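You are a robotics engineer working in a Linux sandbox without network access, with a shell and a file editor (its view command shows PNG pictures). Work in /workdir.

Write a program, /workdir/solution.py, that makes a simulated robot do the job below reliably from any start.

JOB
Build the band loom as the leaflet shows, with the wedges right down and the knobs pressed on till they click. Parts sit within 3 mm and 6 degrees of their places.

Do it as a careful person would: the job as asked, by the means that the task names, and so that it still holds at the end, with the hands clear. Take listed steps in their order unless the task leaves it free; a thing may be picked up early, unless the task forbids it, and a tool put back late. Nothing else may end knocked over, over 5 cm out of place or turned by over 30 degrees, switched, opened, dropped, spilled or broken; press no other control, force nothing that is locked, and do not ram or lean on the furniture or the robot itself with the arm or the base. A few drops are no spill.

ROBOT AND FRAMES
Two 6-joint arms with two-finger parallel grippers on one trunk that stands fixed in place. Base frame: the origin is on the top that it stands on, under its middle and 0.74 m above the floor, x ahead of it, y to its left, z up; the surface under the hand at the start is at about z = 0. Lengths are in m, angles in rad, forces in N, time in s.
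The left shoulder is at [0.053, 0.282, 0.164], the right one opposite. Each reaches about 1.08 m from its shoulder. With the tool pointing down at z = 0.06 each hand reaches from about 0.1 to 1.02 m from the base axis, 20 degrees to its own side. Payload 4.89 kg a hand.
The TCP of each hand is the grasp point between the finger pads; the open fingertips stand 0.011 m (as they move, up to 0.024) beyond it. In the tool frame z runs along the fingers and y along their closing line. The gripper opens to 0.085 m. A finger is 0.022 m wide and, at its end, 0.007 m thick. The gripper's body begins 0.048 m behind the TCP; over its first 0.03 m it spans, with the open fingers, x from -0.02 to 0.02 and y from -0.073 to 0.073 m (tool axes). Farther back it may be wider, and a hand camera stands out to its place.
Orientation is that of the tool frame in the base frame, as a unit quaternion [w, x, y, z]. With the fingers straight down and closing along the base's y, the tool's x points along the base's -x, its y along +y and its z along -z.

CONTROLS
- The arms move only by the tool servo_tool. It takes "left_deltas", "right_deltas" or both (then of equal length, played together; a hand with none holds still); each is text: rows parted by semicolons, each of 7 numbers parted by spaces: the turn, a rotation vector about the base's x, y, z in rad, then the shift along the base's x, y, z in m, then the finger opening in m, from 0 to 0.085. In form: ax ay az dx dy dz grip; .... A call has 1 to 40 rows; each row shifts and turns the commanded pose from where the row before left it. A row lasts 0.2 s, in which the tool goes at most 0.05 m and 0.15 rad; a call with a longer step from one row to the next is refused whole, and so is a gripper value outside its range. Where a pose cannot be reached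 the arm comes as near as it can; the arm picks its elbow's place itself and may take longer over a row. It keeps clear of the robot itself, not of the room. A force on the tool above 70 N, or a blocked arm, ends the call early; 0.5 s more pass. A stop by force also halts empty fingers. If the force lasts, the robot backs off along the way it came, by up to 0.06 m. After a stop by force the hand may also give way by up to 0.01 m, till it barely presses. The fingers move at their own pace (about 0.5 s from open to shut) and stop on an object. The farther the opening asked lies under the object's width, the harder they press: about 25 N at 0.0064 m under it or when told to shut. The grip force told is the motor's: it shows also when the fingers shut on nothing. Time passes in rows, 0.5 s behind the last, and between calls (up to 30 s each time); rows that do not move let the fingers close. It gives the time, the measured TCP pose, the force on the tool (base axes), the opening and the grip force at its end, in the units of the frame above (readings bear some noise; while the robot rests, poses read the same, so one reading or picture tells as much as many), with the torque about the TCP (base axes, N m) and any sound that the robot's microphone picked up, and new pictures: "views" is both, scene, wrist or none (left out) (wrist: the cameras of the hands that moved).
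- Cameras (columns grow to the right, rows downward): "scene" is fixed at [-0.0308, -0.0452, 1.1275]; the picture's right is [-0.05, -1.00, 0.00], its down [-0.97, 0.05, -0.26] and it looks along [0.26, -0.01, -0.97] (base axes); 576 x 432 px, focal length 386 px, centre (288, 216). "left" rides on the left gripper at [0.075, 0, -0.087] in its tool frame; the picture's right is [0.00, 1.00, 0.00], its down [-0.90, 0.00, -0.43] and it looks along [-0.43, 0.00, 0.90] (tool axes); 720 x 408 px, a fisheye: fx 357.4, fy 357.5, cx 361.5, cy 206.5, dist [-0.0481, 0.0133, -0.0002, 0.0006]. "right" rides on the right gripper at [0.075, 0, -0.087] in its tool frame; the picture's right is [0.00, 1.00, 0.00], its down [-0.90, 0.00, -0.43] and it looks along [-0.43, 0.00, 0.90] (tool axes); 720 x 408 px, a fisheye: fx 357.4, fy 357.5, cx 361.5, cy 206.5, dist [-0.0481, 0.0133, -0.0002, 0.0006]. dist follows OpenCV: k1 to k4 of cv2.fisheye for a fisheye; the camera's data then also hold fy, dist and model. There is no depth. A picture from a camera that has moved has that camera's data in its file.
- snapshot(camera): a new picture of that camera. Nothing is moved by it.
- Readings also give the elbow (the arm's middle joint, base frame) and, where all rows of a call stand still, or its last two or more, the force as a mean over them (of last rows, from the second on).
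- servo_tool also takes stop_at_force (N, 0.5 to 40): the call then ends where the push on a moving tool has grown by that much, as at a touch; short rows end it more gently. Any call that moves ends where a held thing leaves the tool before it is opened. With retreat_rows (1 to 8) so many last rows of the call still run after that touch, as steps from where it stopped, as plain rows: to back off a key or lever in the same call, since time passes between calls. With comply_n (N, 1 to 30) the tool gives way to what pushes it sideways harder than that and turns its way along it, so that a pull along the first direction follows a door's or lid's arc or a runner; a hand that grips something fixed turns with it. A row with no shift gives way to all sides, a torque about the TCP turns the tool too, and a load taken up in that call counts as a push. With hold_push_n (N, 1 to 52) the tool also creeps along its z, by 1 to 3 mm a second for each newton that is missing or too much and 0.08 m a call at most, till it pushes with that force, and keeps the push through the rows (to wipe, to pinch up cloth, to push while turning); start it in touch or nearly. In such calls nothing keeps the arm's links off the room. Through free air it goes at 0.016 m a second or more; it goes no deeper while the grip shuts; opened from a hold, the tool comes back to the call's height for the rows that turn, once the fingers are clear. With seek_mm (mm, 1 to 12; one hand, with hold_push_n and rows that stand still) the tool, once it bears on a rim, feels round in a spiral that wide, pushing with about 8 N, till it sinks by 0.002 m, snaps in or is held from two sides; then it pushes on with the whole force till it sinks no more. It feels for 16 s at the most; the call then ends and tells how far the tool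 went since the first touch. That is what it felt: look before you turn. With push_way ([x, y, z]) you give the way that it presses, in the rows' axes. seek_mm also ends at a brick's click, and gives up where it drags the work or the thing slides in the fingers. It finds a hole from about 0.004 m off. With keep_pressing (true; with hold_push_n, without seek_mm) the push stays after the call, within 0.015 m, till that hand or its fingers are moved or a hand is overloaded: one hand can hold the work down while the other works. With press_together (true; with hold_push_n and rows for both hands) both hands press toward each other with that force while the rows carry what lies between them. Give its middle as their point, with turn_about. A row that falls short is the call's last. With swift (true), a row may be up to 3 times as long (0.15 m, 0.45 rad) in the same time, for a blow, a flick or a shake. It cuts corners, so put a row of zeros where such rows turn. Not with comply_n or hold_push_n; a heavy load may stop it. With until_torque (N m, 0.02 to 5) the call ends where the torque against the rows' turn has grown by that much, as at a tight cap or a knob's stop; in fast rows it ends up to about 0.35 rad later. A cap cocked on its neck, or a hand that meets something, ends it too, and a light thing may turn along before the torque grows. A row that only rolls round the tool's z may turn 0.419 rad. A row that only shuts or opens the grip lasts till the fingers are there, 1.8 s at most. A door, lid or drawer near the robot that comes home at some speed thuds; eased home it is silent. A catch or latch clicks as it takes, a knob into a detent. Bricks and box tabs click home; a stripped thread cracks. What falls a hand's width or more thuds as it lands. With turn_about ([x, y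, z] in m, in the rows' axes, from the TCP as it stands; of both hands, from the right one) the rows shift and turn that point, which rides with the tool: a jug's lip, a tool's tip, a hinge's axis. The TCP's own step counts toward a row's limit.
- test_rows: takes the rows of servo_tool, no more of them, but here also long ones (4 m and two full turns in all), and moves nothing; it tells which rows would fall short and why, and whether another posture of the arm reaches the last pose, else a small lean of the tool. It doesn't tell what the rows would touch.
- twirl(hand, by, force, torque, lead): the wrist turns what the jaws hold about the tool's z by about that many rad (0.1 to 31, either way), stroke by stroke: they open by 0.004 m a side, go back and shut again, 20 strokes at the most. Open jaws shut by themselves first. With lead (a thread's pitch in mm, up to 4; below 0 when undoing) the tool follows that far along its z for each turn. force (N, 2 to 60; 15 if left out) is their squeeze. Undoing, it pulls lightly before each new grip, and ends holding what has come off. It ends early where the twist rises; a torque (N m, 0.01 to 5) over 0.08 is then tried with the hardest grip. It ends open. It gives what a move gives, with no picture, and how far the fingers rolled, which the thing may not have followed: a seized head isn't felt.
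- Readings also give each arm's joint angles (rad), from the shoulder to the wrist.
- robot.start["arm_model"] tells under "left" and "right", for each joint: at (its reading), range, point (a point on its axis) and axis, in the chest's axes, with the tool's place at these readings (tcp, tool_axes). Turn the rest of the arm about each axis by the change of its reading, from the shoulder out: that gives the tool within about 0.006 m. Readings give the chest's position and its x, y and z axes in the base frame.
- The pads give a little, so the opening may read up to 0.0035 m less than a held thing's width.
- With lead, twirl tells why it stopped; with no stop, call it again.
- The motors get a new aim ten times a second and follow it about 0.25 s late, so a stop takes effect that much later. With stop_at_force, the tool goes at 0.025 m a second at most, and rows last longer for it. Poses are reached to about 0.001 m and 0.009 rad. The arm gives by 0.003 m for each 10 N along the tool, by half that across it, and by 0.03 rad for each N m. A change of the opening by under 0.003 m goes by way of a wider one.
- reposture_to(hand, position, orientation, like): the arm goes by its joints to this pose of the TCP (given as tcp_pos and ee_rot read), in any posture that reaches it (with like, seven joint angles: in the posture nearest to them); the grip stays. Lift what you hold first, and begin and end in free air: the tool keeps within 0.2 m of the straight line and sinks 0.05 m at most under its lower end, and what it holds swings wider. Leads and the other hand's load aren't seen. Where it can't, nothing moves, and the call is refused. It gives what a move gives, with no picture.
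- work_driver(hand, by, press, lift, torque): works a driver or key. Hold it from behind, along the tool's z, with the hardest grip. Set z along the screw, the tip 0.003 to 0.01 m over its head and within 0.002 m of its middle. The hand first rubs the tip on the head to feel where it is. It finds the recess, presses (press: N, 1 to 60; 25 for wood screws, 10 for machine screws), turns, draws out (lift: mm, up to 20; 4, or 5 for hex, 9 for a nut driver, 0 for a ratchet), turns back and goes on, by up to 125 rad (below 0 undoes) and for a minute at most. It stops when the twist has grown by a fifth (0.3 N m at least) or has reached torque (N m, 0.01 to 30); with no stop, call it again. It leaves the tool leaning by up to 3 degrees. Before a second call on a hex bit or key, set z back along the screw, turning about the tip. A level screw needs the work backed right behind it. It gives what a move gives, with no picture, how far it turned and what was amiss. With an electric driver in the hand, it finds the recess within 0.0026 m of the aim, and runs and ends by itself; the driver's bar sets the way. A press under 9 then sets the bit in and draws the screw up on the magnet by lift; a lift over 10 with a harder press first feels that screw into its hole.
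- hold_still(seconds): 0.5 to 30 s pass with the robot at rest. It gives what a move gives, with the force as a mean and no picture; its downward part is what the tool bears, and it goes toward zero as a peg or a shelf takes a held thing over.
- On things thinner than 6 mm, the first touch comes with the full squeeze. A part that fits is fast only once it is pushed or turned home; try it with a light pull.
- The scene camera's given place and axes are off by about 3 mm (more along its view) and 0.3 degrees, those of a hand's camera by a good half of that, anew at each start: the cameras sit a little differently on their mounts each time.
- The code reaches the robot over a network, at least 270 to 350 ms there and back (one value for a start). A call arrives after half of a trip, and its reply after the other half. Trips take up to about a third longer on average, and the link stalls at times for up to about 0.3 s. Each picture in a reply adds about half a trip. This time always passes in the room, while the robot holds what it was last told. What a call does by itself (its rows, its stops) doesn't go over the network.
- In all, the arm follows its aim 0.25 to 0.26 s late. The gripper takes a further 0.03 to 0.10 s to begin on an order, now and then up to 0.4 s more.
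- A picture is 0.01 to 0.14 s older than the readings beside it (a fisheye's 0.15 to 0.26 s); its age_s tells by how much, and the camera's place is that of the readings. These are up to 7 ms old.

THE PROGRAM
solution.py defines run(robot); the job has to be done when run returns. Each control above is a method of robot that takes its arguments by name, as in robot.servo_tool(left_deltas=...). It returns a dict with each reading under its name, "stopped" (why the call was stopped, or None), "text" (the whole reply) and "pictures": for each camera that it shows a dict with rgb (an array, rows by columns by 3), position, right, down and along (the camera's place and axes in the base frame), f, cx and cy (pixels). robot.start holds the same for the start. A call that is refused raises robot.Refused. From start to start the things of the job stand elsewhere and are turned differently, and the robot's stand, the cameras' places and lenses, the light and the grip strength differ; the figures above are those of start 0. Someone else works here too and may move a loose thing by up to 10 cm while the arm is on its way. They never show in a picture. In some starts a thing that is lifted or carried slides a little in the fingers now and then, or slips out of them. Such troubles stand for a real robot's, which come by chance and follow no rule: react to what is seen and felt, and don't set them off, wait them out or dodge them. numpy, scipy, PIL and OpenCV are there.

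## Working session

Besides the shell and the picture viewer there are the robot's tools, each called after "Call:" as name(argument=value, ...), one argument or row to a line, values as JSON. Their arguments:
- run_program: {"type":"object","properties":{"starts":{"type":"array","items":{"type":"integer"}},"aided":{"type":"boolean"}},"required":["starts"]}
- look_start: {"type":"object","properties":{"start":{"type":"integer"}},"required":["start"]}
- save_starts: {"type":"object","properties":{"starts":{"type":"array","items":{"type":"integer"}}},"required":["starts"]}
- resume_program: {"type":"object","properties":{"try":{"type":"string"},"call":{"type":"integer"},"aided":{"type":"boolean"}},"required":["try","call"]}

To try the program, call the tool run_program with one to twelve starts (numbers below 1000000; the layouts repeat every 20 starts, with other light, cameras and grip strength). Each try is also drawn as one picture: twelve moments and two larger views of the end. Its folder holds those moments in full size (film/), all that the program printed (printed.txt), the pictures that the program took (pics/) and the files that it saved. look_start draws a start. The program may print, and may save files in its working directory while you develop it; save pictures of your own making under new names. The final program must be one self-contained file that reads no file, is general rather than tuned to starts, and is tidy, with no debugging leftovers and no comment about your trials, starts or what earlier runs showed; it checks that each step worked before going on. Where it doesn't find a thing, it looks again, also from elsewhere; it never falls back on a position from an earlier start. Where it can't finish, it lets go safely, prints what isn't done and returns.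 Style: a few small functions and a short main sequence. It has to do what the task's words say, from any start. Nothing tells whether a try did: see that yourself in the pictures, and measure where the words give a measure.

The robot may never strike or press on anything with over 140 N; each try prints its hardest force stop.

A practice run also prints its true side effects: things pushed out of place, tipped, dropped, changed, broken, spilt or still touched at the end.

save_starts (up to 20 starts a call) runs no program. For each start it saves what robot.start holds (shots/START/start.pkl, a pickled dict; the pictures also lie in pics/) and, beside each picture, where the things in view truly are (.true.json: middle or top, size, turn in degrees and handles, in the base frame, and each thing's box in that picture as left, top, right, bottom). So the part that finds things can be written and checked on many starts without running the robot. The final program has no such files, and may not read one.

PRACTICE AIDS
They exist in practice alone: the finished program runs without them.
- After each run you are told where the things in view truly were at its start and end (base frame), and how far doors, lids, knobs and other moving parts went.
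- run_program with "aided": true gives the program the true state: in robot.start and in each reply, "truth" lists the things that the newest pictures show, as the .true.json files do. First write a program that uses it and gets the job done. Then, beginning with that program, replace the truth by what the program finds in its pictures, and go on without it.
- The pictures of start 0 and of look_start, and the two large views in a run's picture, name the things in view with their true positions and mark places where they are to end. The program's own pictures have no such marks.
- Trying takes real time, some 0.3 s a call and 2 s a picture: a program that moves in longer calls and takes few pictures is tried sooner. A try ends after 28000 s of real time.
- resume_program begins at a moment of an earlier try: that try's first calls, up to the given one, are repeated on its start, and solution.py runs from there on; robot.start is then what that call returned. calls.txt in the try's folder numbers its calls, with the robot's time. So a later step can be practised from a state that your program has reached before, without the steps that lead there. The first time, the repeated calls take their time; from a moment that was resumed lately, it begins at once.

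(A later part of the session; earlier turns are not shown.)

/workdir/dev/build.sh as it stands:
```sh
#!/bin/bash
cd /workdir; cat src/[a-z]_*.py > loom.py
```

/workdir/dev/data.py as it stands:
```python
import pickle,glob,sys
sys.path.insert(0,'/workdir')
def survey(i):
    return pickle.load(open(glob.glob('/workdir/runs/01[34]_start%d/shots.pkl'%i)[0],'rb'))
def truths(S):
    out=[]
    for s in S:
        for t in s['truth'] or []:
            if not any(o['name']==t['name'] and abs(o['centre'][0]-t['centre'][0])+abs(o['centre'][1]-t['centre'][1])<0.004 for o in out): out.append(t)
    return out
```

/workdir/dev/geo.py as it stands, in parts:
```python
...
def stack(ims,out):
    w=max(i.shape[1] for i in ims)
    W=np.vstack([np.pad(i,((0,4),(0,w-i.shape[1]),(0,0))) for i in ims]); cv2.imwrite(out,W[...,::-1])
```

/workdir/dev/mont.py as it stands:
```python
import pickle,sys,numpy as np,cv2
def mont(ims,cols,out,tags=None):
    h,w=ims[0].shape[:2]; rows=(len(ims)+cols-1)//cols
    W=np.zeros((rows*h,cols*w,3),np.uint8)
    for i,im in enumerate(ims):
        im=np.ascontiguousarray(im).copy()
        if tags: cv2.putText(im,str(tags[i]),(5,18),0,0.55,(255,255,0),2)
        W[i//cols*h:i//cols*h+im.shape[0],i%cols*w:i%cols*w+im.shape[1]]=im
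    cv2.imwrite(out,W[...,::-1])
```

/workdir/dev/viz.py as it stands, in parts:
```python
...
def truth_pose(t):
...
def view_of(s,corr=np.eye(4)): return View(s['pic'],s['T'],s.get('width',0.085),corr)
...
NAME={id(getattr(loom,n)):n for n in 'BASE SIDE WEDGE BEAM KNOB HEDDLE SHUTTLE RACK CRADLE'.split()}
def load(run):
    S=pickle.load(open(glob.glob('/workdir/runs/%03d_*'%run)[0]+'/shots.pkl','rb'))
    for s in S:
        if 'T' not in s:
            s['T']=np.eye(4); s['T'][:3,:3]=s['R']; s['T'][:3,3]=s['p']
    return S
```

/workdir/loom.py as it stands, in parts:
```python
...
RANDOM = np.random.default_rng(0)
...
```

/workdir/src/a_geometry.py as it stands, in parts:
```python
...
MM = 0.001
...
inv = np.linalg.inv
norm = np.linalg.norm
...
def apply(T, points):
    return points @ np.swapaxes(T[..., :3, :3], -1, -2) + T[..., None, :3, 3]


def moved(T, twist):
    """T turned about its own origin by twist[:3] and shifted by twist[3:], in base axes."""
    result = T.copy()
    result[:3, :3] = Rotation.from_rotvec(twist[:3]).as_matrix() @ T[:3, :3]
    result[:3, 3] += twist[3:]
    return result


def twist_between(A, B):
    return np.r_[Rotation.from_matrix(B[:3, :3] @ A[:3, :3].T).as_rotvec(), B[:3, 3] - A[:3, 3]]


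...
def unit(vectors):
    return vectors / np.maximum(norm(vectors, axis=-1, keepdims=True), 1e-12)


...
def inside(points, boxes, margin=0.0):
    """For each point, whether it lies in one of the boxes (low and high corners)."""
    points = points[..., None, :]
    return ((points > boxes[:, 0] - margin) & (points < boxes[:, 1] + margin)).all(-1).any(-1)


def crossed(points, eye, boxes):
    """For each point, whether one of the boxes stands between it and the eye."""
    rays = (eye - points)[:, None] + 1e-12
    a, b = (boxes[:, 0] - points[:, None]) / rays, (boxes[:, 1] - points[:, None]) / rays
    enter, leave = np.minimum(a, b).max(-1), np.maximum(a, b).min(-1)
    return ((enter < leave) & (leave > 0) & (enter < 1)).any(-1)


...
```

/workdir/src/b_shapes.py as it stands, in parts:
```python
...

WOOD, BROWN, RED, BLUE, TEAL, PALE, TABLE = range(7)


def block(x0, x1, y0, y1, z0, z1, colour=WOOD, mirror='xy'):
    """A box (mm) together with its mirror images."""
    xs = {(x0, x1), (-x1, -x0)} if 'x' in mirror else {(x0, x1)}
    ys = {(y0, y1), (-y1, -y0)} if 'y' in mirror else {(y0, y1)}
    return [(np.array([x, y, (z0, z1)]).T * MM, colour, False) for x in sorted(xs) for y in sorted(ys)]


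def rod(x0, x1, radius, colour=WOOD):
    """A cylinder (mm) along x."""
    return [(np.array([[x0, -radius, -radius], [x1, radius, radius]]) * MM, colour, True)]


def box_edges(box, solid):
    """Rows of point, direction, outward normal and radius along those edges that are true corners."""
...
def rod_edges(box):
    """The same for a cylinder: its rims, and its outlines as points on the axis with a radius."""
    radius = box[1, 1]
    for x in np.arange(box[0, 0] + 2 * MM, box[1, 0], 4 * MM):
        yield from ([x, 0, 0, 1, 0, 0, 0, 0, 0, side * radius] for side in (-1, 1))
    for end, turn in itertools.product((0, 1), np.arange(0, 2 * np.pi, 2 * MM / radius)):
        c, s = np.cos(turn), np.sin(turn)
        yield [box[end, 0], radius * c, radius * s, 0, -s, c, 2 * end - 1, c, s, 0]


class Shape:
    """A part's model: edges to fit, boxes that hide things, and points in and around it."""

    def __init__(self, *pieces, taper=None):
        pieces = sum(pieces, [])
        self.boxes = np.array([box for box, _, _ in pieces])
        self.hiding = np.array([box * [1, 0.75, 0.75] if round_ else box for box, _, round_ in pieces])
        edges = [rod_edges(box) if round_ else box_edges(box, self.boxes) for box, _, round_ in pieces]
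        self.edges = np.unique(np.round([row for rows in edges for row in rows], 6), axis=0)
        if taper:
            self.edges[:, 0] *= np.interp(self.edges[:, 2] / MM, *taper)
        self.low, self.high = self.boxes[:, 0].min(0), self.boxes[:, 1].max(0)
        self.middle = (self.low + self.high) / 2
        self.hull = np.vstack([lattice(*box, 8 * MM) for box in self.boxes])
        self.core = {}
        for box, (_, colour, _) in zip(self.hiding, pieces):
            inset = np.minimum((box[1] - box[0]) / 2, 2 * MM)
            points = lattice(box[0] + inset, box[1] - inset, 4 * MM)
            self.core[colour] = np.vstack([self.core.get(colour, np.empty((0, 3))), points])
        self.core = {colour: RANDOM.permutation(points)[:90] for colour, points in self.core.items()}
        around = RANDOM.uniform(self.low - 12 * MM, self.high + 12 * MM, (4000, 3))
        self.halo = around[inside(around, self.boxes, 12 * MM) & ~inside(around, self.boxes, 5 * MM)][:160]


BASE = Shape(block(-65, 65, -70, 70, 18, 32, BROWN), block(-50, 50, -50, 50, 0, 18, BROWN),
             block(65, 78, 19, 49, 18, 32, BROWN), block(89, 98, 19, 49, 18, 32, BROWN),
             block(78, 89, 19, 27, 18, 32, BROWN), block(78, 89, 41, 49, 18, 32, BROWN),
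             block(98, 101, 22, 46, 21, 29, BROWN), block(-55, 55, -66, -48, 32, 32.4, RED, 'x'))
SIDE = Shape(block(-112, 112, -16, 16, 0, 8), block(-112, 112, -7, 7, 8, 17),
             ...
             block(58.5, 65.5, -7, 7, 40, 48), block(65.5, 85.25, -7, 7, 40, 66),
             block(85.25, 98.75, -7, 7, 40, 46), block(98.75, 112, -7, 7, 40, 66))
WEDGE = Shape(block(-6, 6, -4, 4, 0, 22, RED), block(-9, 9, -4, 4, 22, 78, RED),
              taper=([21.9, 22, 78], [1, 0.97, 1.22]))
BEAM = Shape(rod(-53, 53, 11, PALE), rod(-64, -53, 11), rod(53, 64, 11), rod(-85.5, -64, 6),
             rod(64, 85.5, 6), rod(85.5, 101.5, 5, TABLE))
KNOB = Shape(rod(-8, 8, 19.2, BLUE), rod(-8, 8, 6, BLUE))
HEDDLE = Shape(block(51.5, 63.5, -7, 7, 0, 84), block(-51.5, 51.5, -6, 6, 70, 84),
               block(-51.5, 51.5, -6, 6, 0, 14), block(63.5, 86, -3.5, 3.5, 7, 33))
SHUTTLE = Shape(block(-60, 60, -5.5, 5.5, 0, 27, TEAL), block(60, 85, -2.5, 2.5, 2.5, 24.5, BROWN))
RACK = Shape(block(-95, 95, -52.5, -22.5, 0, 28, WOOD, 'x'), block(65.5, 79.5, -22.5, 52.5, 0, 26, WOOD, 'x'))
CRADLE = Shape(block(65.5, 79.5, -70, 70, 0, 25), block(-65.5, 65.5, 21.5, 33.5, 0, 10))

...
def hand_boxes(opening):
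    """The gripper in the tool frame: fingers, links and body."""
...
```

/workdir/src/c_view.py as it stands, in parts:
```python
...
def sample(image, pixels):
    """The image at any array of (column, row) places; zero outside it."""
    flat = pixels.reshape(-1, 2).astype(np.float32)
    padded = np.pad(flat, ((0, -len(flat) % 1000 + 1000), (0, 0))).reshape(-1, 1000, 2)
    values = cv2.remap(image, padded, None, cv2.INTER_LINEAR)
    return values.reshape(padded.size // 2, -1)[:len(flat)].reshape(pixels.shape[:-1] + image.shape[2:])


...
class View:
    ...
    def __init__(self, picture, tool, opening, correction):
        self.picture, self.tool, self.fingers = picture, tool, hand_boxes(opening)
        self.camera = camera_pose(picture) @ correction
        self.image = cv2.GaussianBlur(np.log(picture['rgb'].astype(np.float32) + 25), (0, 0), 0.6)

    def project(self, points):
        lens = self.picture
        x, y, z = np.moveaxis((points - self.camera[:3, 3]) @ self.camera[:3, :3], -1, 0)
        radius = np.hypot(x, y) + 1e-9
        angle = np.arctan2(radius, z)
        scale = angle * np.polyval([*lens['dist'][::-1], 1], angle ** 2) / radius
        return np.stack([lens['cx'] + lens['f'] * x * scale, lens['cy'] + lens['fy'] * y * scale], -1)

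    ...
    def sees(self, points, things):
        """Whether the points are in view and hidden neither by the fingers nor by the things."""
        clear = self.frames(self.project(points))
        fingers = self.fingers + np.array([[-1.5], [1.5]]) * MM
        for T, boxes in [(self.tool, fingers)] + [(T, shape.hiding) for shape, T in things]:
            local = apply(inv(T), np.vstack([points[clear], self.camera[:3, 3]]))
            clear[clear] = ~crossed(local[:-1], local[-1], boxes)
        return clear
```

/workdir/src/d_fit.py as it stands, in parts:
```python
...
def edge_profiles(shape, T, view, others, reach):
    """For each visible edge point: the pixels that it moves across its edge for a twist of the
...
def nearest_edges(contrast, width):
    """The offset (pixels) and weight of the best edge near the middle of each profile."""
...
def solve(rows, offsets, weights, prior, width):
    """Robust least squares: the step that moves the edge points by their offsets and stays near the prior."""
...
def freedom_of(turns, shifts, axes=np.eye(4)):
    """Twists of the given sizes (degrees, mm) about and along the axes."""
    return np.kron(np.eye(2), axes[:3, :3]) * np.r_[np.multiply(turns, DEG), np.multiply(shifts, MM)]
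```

View /workdir/a.png

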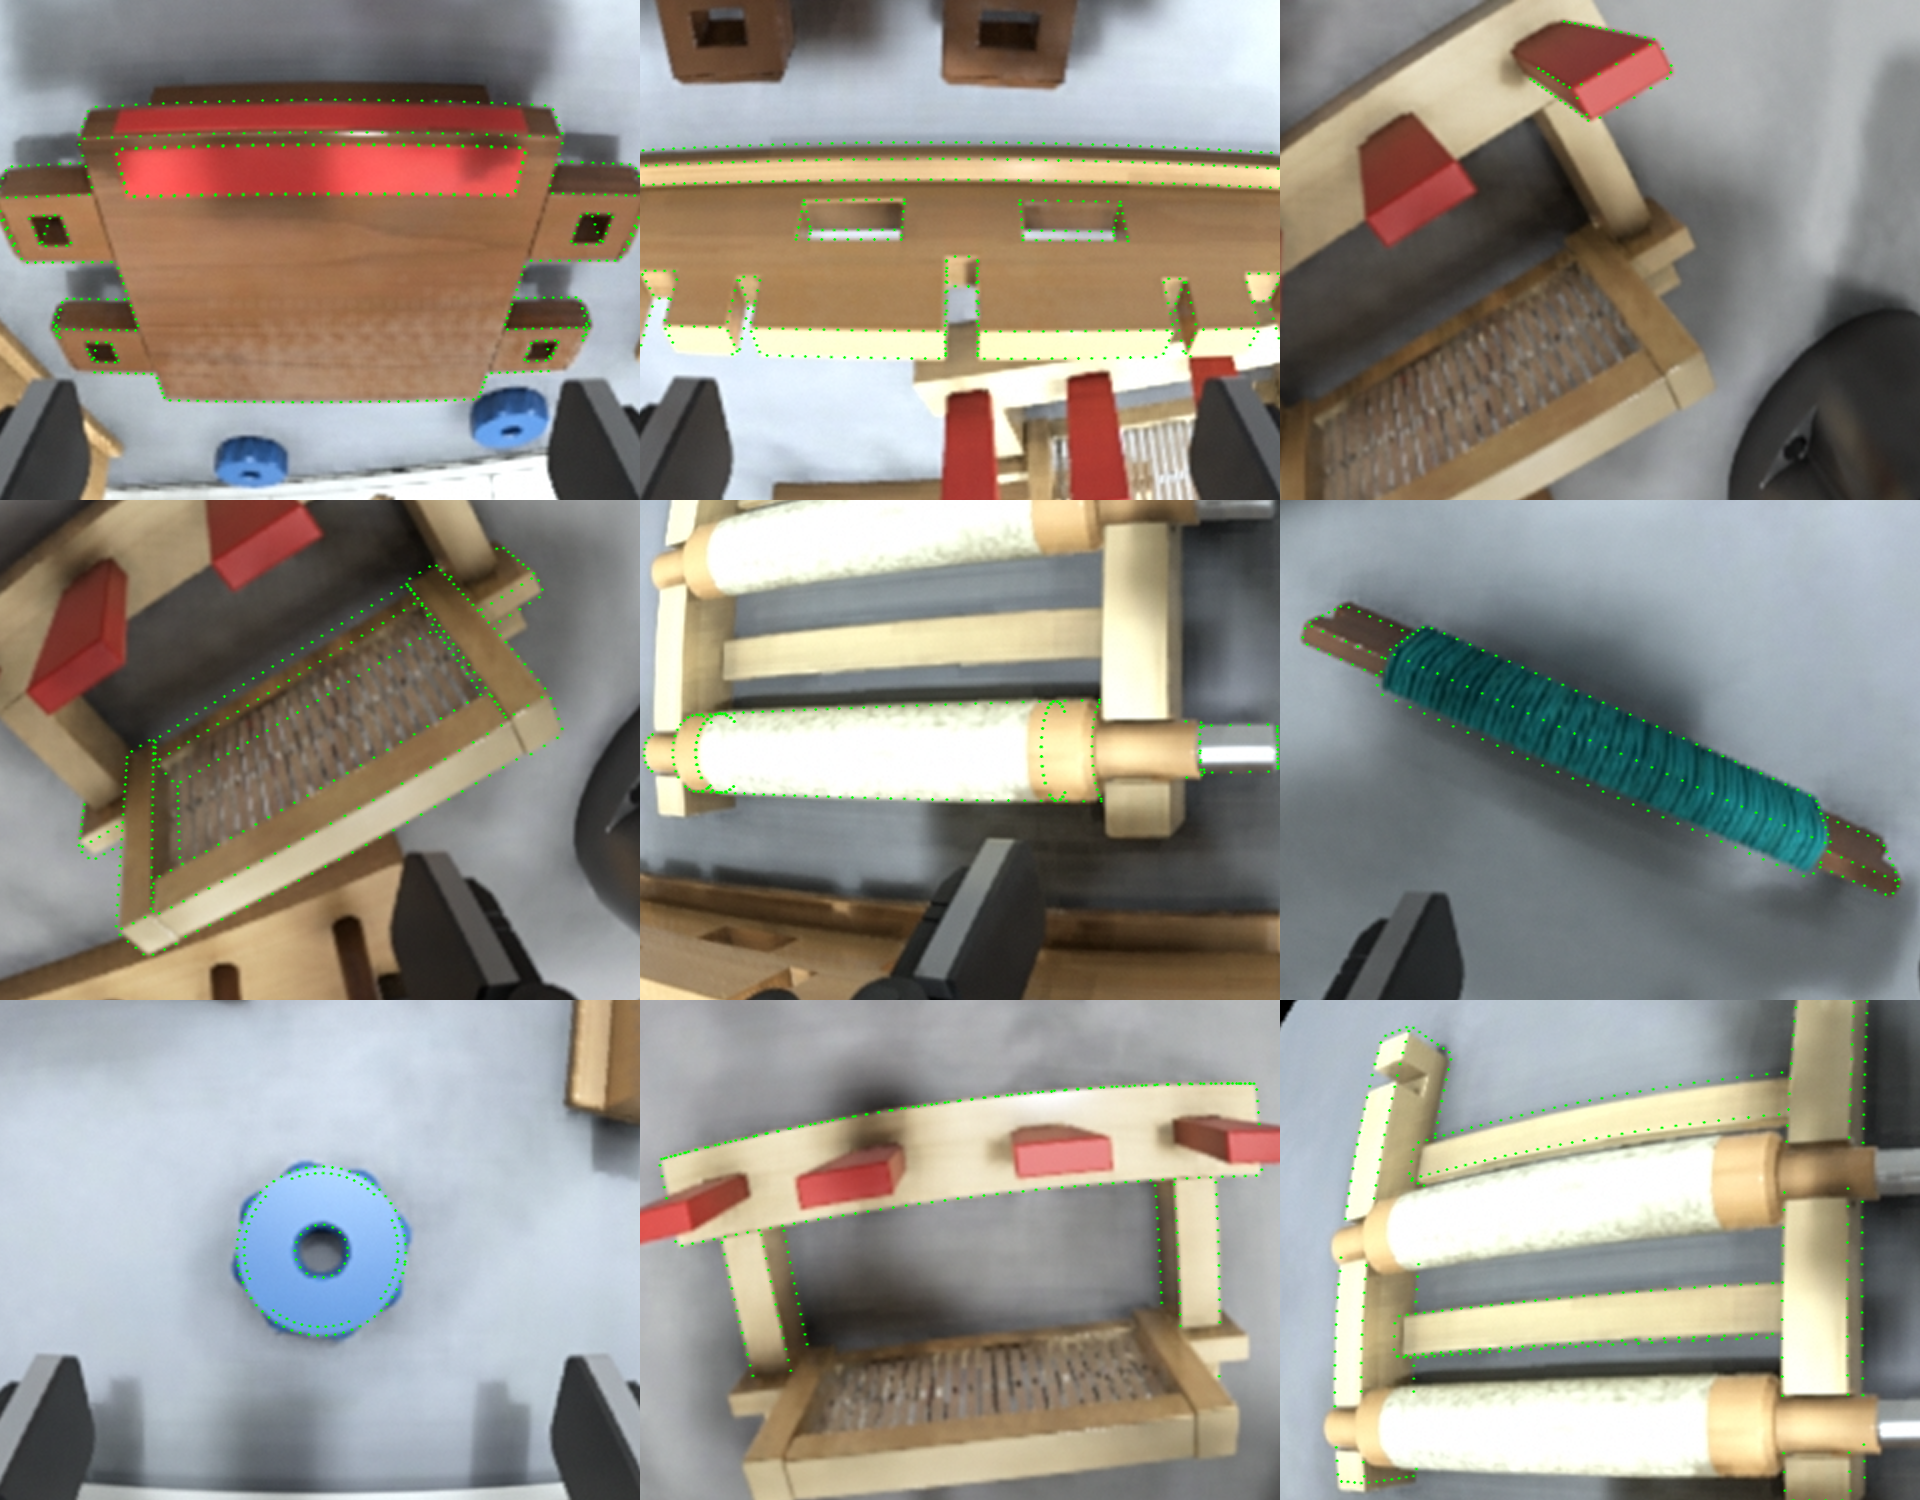

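```bash
cd /workdir; python3 - <<'E'
import re
p='src/a_geometry.py'; s=open(p).read()
s=s.replace('''def crossed(points, eye, boxes):
    """For each point, whether one of the boxes stands between it and the eye."""
    rays = (eye - points)[:, None] + 1e-12
    a, b = (boxes[:, 0] - points[:, None]) / rays, (boxes[:, 1] - points[:, None]) / rays
''','''def crossed(points, eye, slabs):
    """For each point, whether one of the solids (lows and highs along each axis) hides it from the eye."""
    rays = (eye - points)[:, None] + 1e-12
    a, b = (slabs[:, 0] - points[:, None]) / rays, (slabs[:, 1] - points[:, None]) / rays
''')
open(p,'w').write(s)
p='src/b_shapes.py'; s=open(p).read()
s=s.replace('''WOOD, BROWN, RED, BLUE, TEAL, PALE, TABLE = range(7)
''','''WOOD, BROWN, RED, BLUE, TEAL, PALE, TABLE = range(7)
OCTAGON = np.array([[1, 0, 0], [0, 1, 0], [0, 0, 1], [0, 0.707, 0.707], [0, 0.707, -0.707]]).T
''')
s=s.replace('''def rod(x0, x1, radius, colour=WOOD):
    """A cylinder (mm) along x."""
    return [(np.array([[x0, -radius, -radius], [x1, radius, radius]]) * MM, colour, True)]
''','''def rod(x0, x1, radius, colour=WOOD, z=0):
    """A cylinder (mm) along x."""
    return [(np.array([[x0, -radius, z - radius], [x1, radius, z + radius]]) * MM, colour, True)]


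def slabs_of(box, is_round=False):
    """A box's, or the cylinder's in it, extent along the axes of OCTAGON."""
    half = (box[1] - box[0]) / 2
    reach = np.r_[half[0], [0.94 * half[1]] * 4] if is_round else half @ np.abs(OCTAGON)
    return box.mean(0) @ OCTAGON + np.outer([-1, 1], reach)
''')
s=s.replace('''    radius = box[1, 1]
''','''    radius, z = box[1, 1], box[:, 2].mean()
''')
s=s.replace("yield from ([x, 0, 0, 1,","yield from ([x, 0, z, 1,").replace("radius * c, radius * s, 0, -s","radius * c, z + radius * s, 0, -s")
s=s.replace("self.hiding = np.array([box * [1, 0.75, 0.75] if round_ else box for box, _, round_ in pieces])","self.slabs = np.array([slabs_of(box, is_round) for box, _, is_round in pieces])")
s=s.replace("if round_ else box_edges(box, self.boxes) for box, _, round_ in pieces]","if is_round else box_edges(box, self.boxes) for box, _, is_round in pieces]")
s=s.replace('''        for box, (_, colour, _) in zip(self.hiding, pieces):
            inset = np.minimum((box[1] - box[0]) / 2, 2 * MM)
''','''        for box, colour, is_round in pieces:
            half = (box[1] - box[0]) / 2
            inset = np.minimum(half, 2 * MM + is_round * half * [0, 0.2, 0.2])
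''')
s=s.replace("block(-50, 50, -50, 50, 0, 18, BROWN)","block(-52, 52, -62, 62, 0, 18, BROWN)")
s=s.replace("rod(-53, 53, 11, PALE), rod(-64, -53, 11), rod(53, 64, 11)","rod(-52, 52, 11, PALE), rod(-64, -52, 11), rod(52, 64, 11)")
s=s.replace("rod(-8, 8, 19.2, BLUE)","rod(-8, 8, 18.7, BLUE)")
s=s.replace("block(-51.5, 51.5, -6, 6, 0, 14), block(63.5, 86, -3.5, 3.5, 7, 33))","block(-51.5, 51.5, -6, 6, 4, 16), block(63.5, 86, -3.5, 3.5, 7, 33),\n               block(-51.5, 51.5, -1, 1, 16, 70, None))")
s=s.replace("SHUTTLE = Shape(block(-60, 60, -5.5, 5.5, 0, 27, TEAL), block(60, 85, -2.5, 2.5, 2.5, 24.5, BROWN))","""SHUTTLE = Shape(block(-60, 60, -5.5, 5.5, 5.5, 21.5, TEAL), rod(-60, 60, 5.5, TEAL, 5.5), rod(-60, 60, 5.5, TEAL, 21.5),
                block(60, 85, -2.5, 2.5, 2.5, 24.5, BROWN))""")
s=s.replace("block(-65.5, 65.5, 21.5, 33.5, 0, 10)","block(-65.5, 65.5, 21, 33, 0, 8)")
open(p,'w').write(s)
p='src/c_view.py'; s=open(p).read()
s=s.replace('''        fingers = self.fingers + np.array([[-1.5], [1.5]]) * MM
        for T, boxes in [(self.tool, fingers)] + [(T, shape.hiding) for shape, T in things]:
            local = apply(inv(T), np.vstack([points[clear], self.camera[:3, 3]]))
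            clear[clear] = ~crossed(local[:-1], local[-1], boxes)
''','''        for T, slabs in [(self.tool, self.fingers)] + [(T, shape.slabs) for shape, T in things]:
            local = apply(inv(T), np.vstack([points[clear], self.camera[:3, 3]])) @ OCTAGON
            clear[clear] = ~crossed(local[:-1], local[-1], slabs)
''')
s=s.replace("self.picture, self.tool, self.fingers = picture, tool, hand_boxes(opening)\n","self.picture, self.tool = picture, tool\n        self.fingers = np.array([slabs_of(box + np.array([[-1], [1]]) * MM) for box in hand_boxes(opening)])\n")
open(p,'w').write(s)
E
dev/build.sh
cat > dev/t_dims.py <<'E'
from viz import *
import time
def skew(v): return np.array([[0,-v[2],v[1]],[v[2],0,-v[0]],[-v[1],v[0],0]])
S=load(4); S2=load(17)[:6]
things=[truth_pose(t) for t in truths(S2)]; things=[t for t in things if t]
things+= [t for t in map(truth_pose,truths(S)) if t and not any(t[0] is o[0] for o in things)]
SS=S+S2
corr={'left':np.eye(4),'right':np.eye(4)}
FREE={'BASE':[0,0,0],'SIDE':[0,0,0],'WEDGE':[2,2,0],'HEDDLE':[2,0,0],'BEAM':[0,0,1],'KNOB':[0,0,0],'SHUTTLE':[3,0,0],'RACK':[0,0,0],'CRADLE':[0,0,0]}
def params(s):
    E=s.edges; out=[]
    for a in range(3):
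        perp=(np.abs(E[:,3+a])<0.01)&(E[:,9]==0)
        if NAME[id(s)] in('BEAM','KNOB') and a: continue
        if NAME[id(s)]=='WEDGE' and a==0: continue
        sym=a<2 and not(NAME[id(s)]=='RACK' and a==1)
        c=np.round((np.abs(E[:,a]) if sym else E[:,a])*1000,2)
        for v in np.unique(c[perp]):
            m=perp&(c==v)
            if m.sum()>=6: 
                D=np.zeros((len(E),3)); D[m,a]=np.sign(E[m,a]) if sym else 1; out.append(('xyz'[a]+'%g'%v,D))
    if NAME[id(s)]=='WEDGE':
        for nm,w in (('top',(E[:,2]-0.022)/0.056),('sh',(0.078-E[:,2])/0.056)):
            D=np.zeros((len(E),3)); D[:,0]=np.sign(E[:,0])*w*(E[:,2]>=0.022)*(np.abs(E[:,3])<0.1); out.append((nm,D))
    for r in np.unique(np.abs(E[:,9]))[1:]: out.append(('r%g'%(r*1000),r))
    return out
def vis(s,T,v,oth):
    P=apply(T,s.edges[:,:3]); tg,ow=s.edges[:,3:6]@T[:3,:3].T,s.edges[:,6:9]@T[:3,:3].T; rays=unit(P-v.camera[:3,3]); side=unit(np.cross(tg,rays)); P+=s.edges[:,9:]*side
    return v.sees(P+0.3*MM*ow,[(s,T)]+oth)&(np.abs((rays*tg).sum(1))<0.95),side
shapes={id(s):s for s,_ in things}; PR={k:params(s) for k,s in shapes.items()}
for it,(width,dims) in enumerate([(5,0),(3,0),(2,0),(1.2,0),(1.2,0),(1.5,1)]):
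    V=[view_of(s,corr[s['hand']]) for s in SS]
    off0=12+6*len(things); offs={}; n=off0
    for k in shapes: offs[k]=n; n+=len(PR[k])
    R=[];O=[];W=[];Fs=[]
    for k,(s,T) in enumerate(things):
        f=FREE[NAME[id(s)]]; A=T if NAME[id(s)]!='KNOB' else np.eye(4)
        Fs.append(freedom_of([f[0],f[1],2*(NAME[id(s)]!='KNOB')],[2,2,f[2]],A))
    CF=freedom_of([.2]*3,[2]*3)
    for v,sh in zip(V,SS):
        for k,(s,T) in enumerate(things):
            oth=things[:k]+things[k+1:]
            if norm(v.camera[:3,3]-T[:3,3])>0.33: continue
            rows,c=edge_profiles(s,T,v,oth,max(5,width*2.5))
            if not len(rows): continue
            o,w=nearest_edges(c,width); J=np.zeros((len(rows),n))
            J[:,12+6*k:18+6*k]=rows@Fs[k]
            Rc=v.camera[:3,:3]; A=-np.block([[Rc,np.zeros((3,3))],[-skew(T[:3,3]-v.camera[:3,3])@Rc,Rc]])
            h=0 if sh['hand']=='left' else 6; J[:,h:h+6]=rows@A@CF
            if dims:
                m,side=vis(s,T,v,oth)
                for j,(nm,D) in enumerate(PR[id(s)]):
                    Dw=D@T[:3,:3].T if np.ndim(D) else side*np.sign(s.edges[:,9:])*(np.abs(s.edges[:,9:])==D)
                    J[:,offs[id(s)]+j]=(rows[:,3:]*Dw[m]).sum(1)*MM*0.7
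            R.append(J);O.append(o);W.append(w)
    R=np.vstack(R);O=np.hstack(O);W=np.hstack(W)
    x=solve(R,O,W/4,np.zeros(n),width)
    for h,i in (('left',0),('right',6)):
        corr[h]=corr[h]@moved(np.eye(4),CF@x[i:i+6])
    things=[(s,moved(T,Fs[k]@x[12+6*k:18+6*k])) for k,(s,T) in enumerate(things)]
    print(it,len(O),np.round(np.median(np.abs(O)),2),[np.round(twist_between(np.eye(4),corr[h])*1000,1) for h in corr])
C=np.linalg.inv((R.T*W/4)@R+np.eye(n))
for k,s in shapes.items():
    print(NAME[k],' '.join('%s:%+.1f%s'%(nm,x[offs[k]+j]*0.7,'?' if C[offs[k]+j,offs[k]+j]**.5*.7>0.3 else '') for j,(nm,_) in enumerate(PR[k]) if C[offs[k]+j,offs[k]+j]<0.7))
for s,T in things:
    if s in (BEAM,SHUTTLE,HEDDLE): print(NAME[id(s)],np.round(T[2],4))
pickle.dump((corr,[(NAME[id(s)],T) for s,T in things]),open('/workdir/dev/cal0.pkl','wb'))
E
python3 dev/t_dims.py
```

```text
0 17946 1.35 [array([-3.2, -0.2,  0.5, -0.1,  0.2, -2.6]), array([-0.3, -0.7,  1. , -0.1, -1.5, -0.4])]
1 18099 0.68 [array([-4.3, -0.8,  0.4,  0.1,  0. , -3. ]), array([ 0.2, -0.9,  0.9, -0. , -1.7, -0.4])]
2 18207 0.6 [array([-4.5, -1.3,  0.4,  0.2, -0. , -3.1]), array([-0.2, -1. ,  0.8, -0. , -1.9, -0.4])]
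3 18189 0.58 [array([-4.6, -1.7,  0.4,  0.3, -0. , -3.1]), array([-0.5, -0.9,  0.8, -0. , -1.9, -0.4])]
4 18201 0.56 [array([-4.7, -1.9,  0.3,  0.3, -0.1, -3.1]), array([-0.7, -1. ,  0.8, -0. , -2. , -0.4])]
5 18155 0.56 [array([-4.8, -1.5,  0.5,  0.2,  0.1, -3.6]), array([-0.2, -1.2,  1. , -0. , -1.8, -0.7])]
BASE x52:-0.1? x55:+0.1 x65:-0.1 x78:+0.1 x89:-0.3 x98:-0.4 x101:+0.1 y19:+0.2 y22:-0.3? y27:+0.4 y41:-0.3 y46:+0.3? y48:-0.3 y49:-0.2 y62:+0.4? y66:-0.2 y70:-0.1 z0:-0.3? z18:+1.2 z21:-0.2? z29:+1.0? z32:+0.3 z32.4:+0.3
SIDE x4.5:+0.1 x18:+0.2 x50:-0.1 x58.5:+0.0 x65.5:+0.2 x85.25:+0.2 x98.75:+0.0 x112:-0.2 y7:-0.1 y16:+0.1 z0:+2.0 z8:+0.3 z17:+0.4 z33.5:+0.0 z40:+0.2? z46:+0.2 z48:+0.2 z66:+0.4
WEDGE y4:-0.2 z78:+0.5 top:-0.0 sh:-0.2
HEDDLE x51.5:+0.0 x63.5:+0.0 x86:+0.0 y1:+0.2 y3.5:+0.4 y6:-0.1 y7:-0.0 z0:+0.1? z4:+0.7? z16:+0.1 z33:-1.0 z70:+0.6 z84:+0.3
BEAM x52:-0.5 x64:-0.1 x85.5:-0.3 x101.5:-0.8 r5:-0.1 r6:+0.1 r11:+0.3
SHUTTLE x60:-0.6 x85:-0.2 y2.5:+0.2 y5.5:+0.3 z2.5:-0.0? z24.5:+0.5? r5.5:+0.7
KNOB x8:+0.2 r18.7:+0.4
RACK x65.5:-0.0 x79.5:+0.1 x95:+0.1 y-52.5:-0.1? y-22.5:+0.2? y52.5:-0.0? z0:+0.8 z26:+1.9 z28:-0.1
CRADLE x65.5:-0.2 x79.5:-0.0 y21:+0.4 y33:+0.1 y70:+0.1 z0:+1.5 z8:-1.2 z25:+0.3
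HEDDLE [0.     0.0123 0.9999 0.008 ]
BEAM [0.     0.     1.     0.0205]
BEAM [0.    0.    1.    0.021]
SHUTTLE [2.000e-04 4.270e-02 9.991e-01 4.000e-04]
```

```bash
cd /workdir; python3 - <<'E'
p='src/b_shapes.py'; s=open(p).read()
s=s.replace("def __init__(self, *pieces, taper=None):","def __init__(self, *pieces, taper=None, footed=False):")
s=s.replace("        if taper:\n","        if footed:\n            self.edges = self.edges[self.edges[:, 2] > 0]  # shadow blurs the edges on the table\n        if taper:\n")
s=s.replace(", 18, 32, BROWN",", 19, 32, BROWN").replace("0, 18, BROWN","0, 19, BROWN").replace("22, 46, 21, 29, BROWN","22, 46, 21, 30, BROWN").replace("RED, 'x'))","RED, 'x'), footed=True)")
s=s.replace("block(98.75, 112, -7, 7, 40, 66))","block(98.75, 112, -7, 7, 40, 66), footed=True)")
s=s.replace("rod(-52, 52, 11, PALE), rod(-64, -52, 11), rod(52, 64, 11)","rod(-51.5, 51.5, 11.2, PALE), rod(-64, -51.5, 11), rod(51.5, 64, 11)").replace("101.5, 5","101, 5")
s=s.replace("-3.5, 3.5, 7, 33","-4, 4, 7, 32").replace("18.7","19")
s=s.replace("block(-60, 60, -5.5, 5.5, 5.5, 21.5, TEAL), rod(-60, 60, 5.5, TEAL, 5.5), rod(-60, 60, 5.5, TEAL, 21.5),\n                block(60, 85, -2.5, 2.5, 2.5, 24.5, BROWN))","rod(-59.5, 59.5, 5.9, TEAL, 5.9), rod(-59.5, 59.5, 5.9, TEAL, 21.3),\n                block(-59.5, 59.5, -5.8, 5.8, 6, 21, TEAL), block(59.5, 85, -2.6, 2.6, 2.5, 25, BROWN))")
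s=s.replace("block(65.5, 79.5, -22.5, 52.5, 0, 26, WOOD, 'x'))","block(65.5, 79.5, -22.5, 52.5, 0, 28, WOOD, 'x'),\n             footed=True)").replace("21, 33, 0, 8))","21, 33, 0, 7), footed=True)")
open(p,'w').write(s)
E
dev/build.sh; cat > dev/t_col.py <<'E'
from viz import *
D={}
for i in range(20):
    S=survey(i); things=[t for t in map(truth_pose,truths(S)) if t]
    for sh in S:
        v=view_of(sh); L=np.log(cv2.GaussianBlur(sh['pic']['rgb'].astype(np.float32),(0,0),0.8)+10)
        f=np.stack([L[...,0]-L[...,1],L[...,2]-L[...,1],L[...,1]],-1)
        g=f[20:240:4,100:620:4].reshape(-1,3); m=np.median(g,0); g=g[norm(g[:,:2]-m[:2],axis=1)<0.06]; m=np.median(g,0)
        D.setdefault('wb',[]).append(m[None]); f=f-m
        for k,(s,T) in enumerate(things):
            for c,P in s.core.items():
                P=apply(T,P); P=P[v.sees(P,things[:k]+things[k+1:])]
                if len(P): D.setdefault((NAME[id(s)],c),[]).append(sample(f,v.project(P)))
        P=np.c_[RANDOM.uniform(0.12,0.42,300),RANDOM.uniform(-0.6,0.15,300),np.zeros(300)]
        ok=v.sees(P,things)
        for s,T in things: ok&=~inside(apply(inv(T),P),np.array([[s.low,s.high]]),0.03)
        if ok.any(): D.setdefault('table',[]).append(sample(f,v.project(P[ok])))
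im=np.zeros((900,1100,3),np.uint8); cols=[(255,255,255),(0,0,255),(0,255,0),(255,0,0),(255,255,0),(255,0,255),(0,255,255),(0,128,255),(128,128,128),(255,128,0),(128,255,128),(128,0,255),(200,200,100),(100,200,200),(50,100,50),(90,90,200),(9,200,99)]
for j,(k,v) in enumerate(D.items()):
    v=np.vstack(v); print(k,len(v),*[np.round(np.percentile(v[:,c],[3,15,50,85,97]),2) for c in range(3)])
    if k=='wb' or (k[0] in('RACK','CRADLE','HEDDLE')) : continue
    for p in RANDOM.permutation(v)[:1200]: cv2.circle(im,(int(550+p[0]*400),int(450-p[1]*450)),1,cols[j],-1)
    cv2.putText(im,str(k),(5,20+18*j),0,0.5,cols[j],1)
for g in np.arange(-1.2,1.3,0.2):
    cv2.putText(im,'%.1f'%g,(int(540+g*400),890),0,0.4,(255,255,255)); cv2.putText(im,'%.1f'%g,(1060,int(454-g*450)),0,0.4,(255,255,255))
cv2.imwrite('/workdir/a.png',im)
E
rm a.png; python3 dev/t_col.py
```

```text
wb 100 [-0.05 -0.03 -0.01  0.01  0.03] [-0.04 -0.02  0.    0.04  0.06] [4.97 5.05 5.16 5.29 5.36]
('BASE', 1) 8909 [0.08 0.2  0.28 0.34 0.68] [-0.34 -0.31 -0.21 -0.11 -0.03] [-1.03 -0.58 -0.33 -0.13  0.08]
('BASE', 2) 8995 [0.32 0.47 0.61 0.87 0.99] [-0.2  -0.13 -0.06 -0.03 -0.02] [-0.88 -0.71 -0.37 -0.18 -0.1 ]
('SIDE', 0) 17125 [0.06 0.13 0.22 0.27 0.32] [-0.44 -0.39 -0.33 -0.23 -0.14] [-0.72 -0.49 -0.22  0.16  0.32]
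('WEDGE', 2) 31031 [0.13 0.41 0.78 0.96 1.03] [-0.29 -0.24 -0.17 -0.08 -0.04] [-1.25 -1.13 -0.9  -0.34  0.06]
('HEDDLE', 0) 7319 [0.02 0.05 0.12 0.2  0.28] [-0.36 -0.31 -0.21 -0.12 -0.07] [-0.67 -0.4  -0.09  0.25  0.37]
('HEDDLE', None) 8052 [0.02 0.05 0.09 0.15 0.19] [-0.29 -0.21 -0.13 -0.08 -0.06] [-0.41 -0.26 -0.1   0.14  0.35]
('BEAM', 5) 16865 [-0.01  0.01  0.03  0.05  0.13] [-0.26 -0.17 -0.11 -0.07 -0.02] [-0.28  0.04  0.23  0.35  0.42]
('BEAM', 0) 13538 [0.03 0.09 0.15 0.2  0.24] [-0.39 -0.34 -0.28 -0.19 -0.1 ] [-0.62 -0.26  0.04  0.19  0.3 ]
('BEAM', 6) 2872 [-0.01  0.    0.02  0.08  0.13] [-0.2  -0.12 -0.03 -0.01  0.01] [-0.44 -0.23 -0.    0.19  0.31]
('KNOB', 3) 17994 [-0.59 -0.51 -0.43 -0.24 -0.1 ] [0.11 0.23 0.34 0.38 0.46] [-1.19 -0.75 -0.36 -0.14 -0.02]
table 10676 [-0.02 -0.01 -0.    0.01  0.03] [-0.06 -0.02 -0.    0.01  0.02] [-0.7  -0.42 -0.07  0.12  0.23]
('SHUTTLE', 4) 7643 [-1.28 -1.22 -1.13 -0.78 -0.16] [-0.09 -0.04 -0.01  0.    0.01] [-1.06 -0.79 -0.53 -0.32 -0.22]
('SHUTTLE', 1) 7135 [-0.88 -0.06  0.22  0.34  0.37] [-0.35 -0.3  -0.19 -0.06 -0.  ] [-1.4  -1.17 -0.83 -0.45 -0.27]
('CRADLE', 0) 3882 [0.01 0.04 0.08 0.12 0.17] [-0.32 -0.25 -0.18 -0.12 -0.04] [-0.61 -0.24  0.1   0.26  0.35]
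('RACK', 0) 3970 [0.01 0.05 0.1  0.17 0.32] [-0.32 -0.27 -0.19 -0.13 -0.06] [-0.6  -0.34  0.03  0.22  0.32]
```

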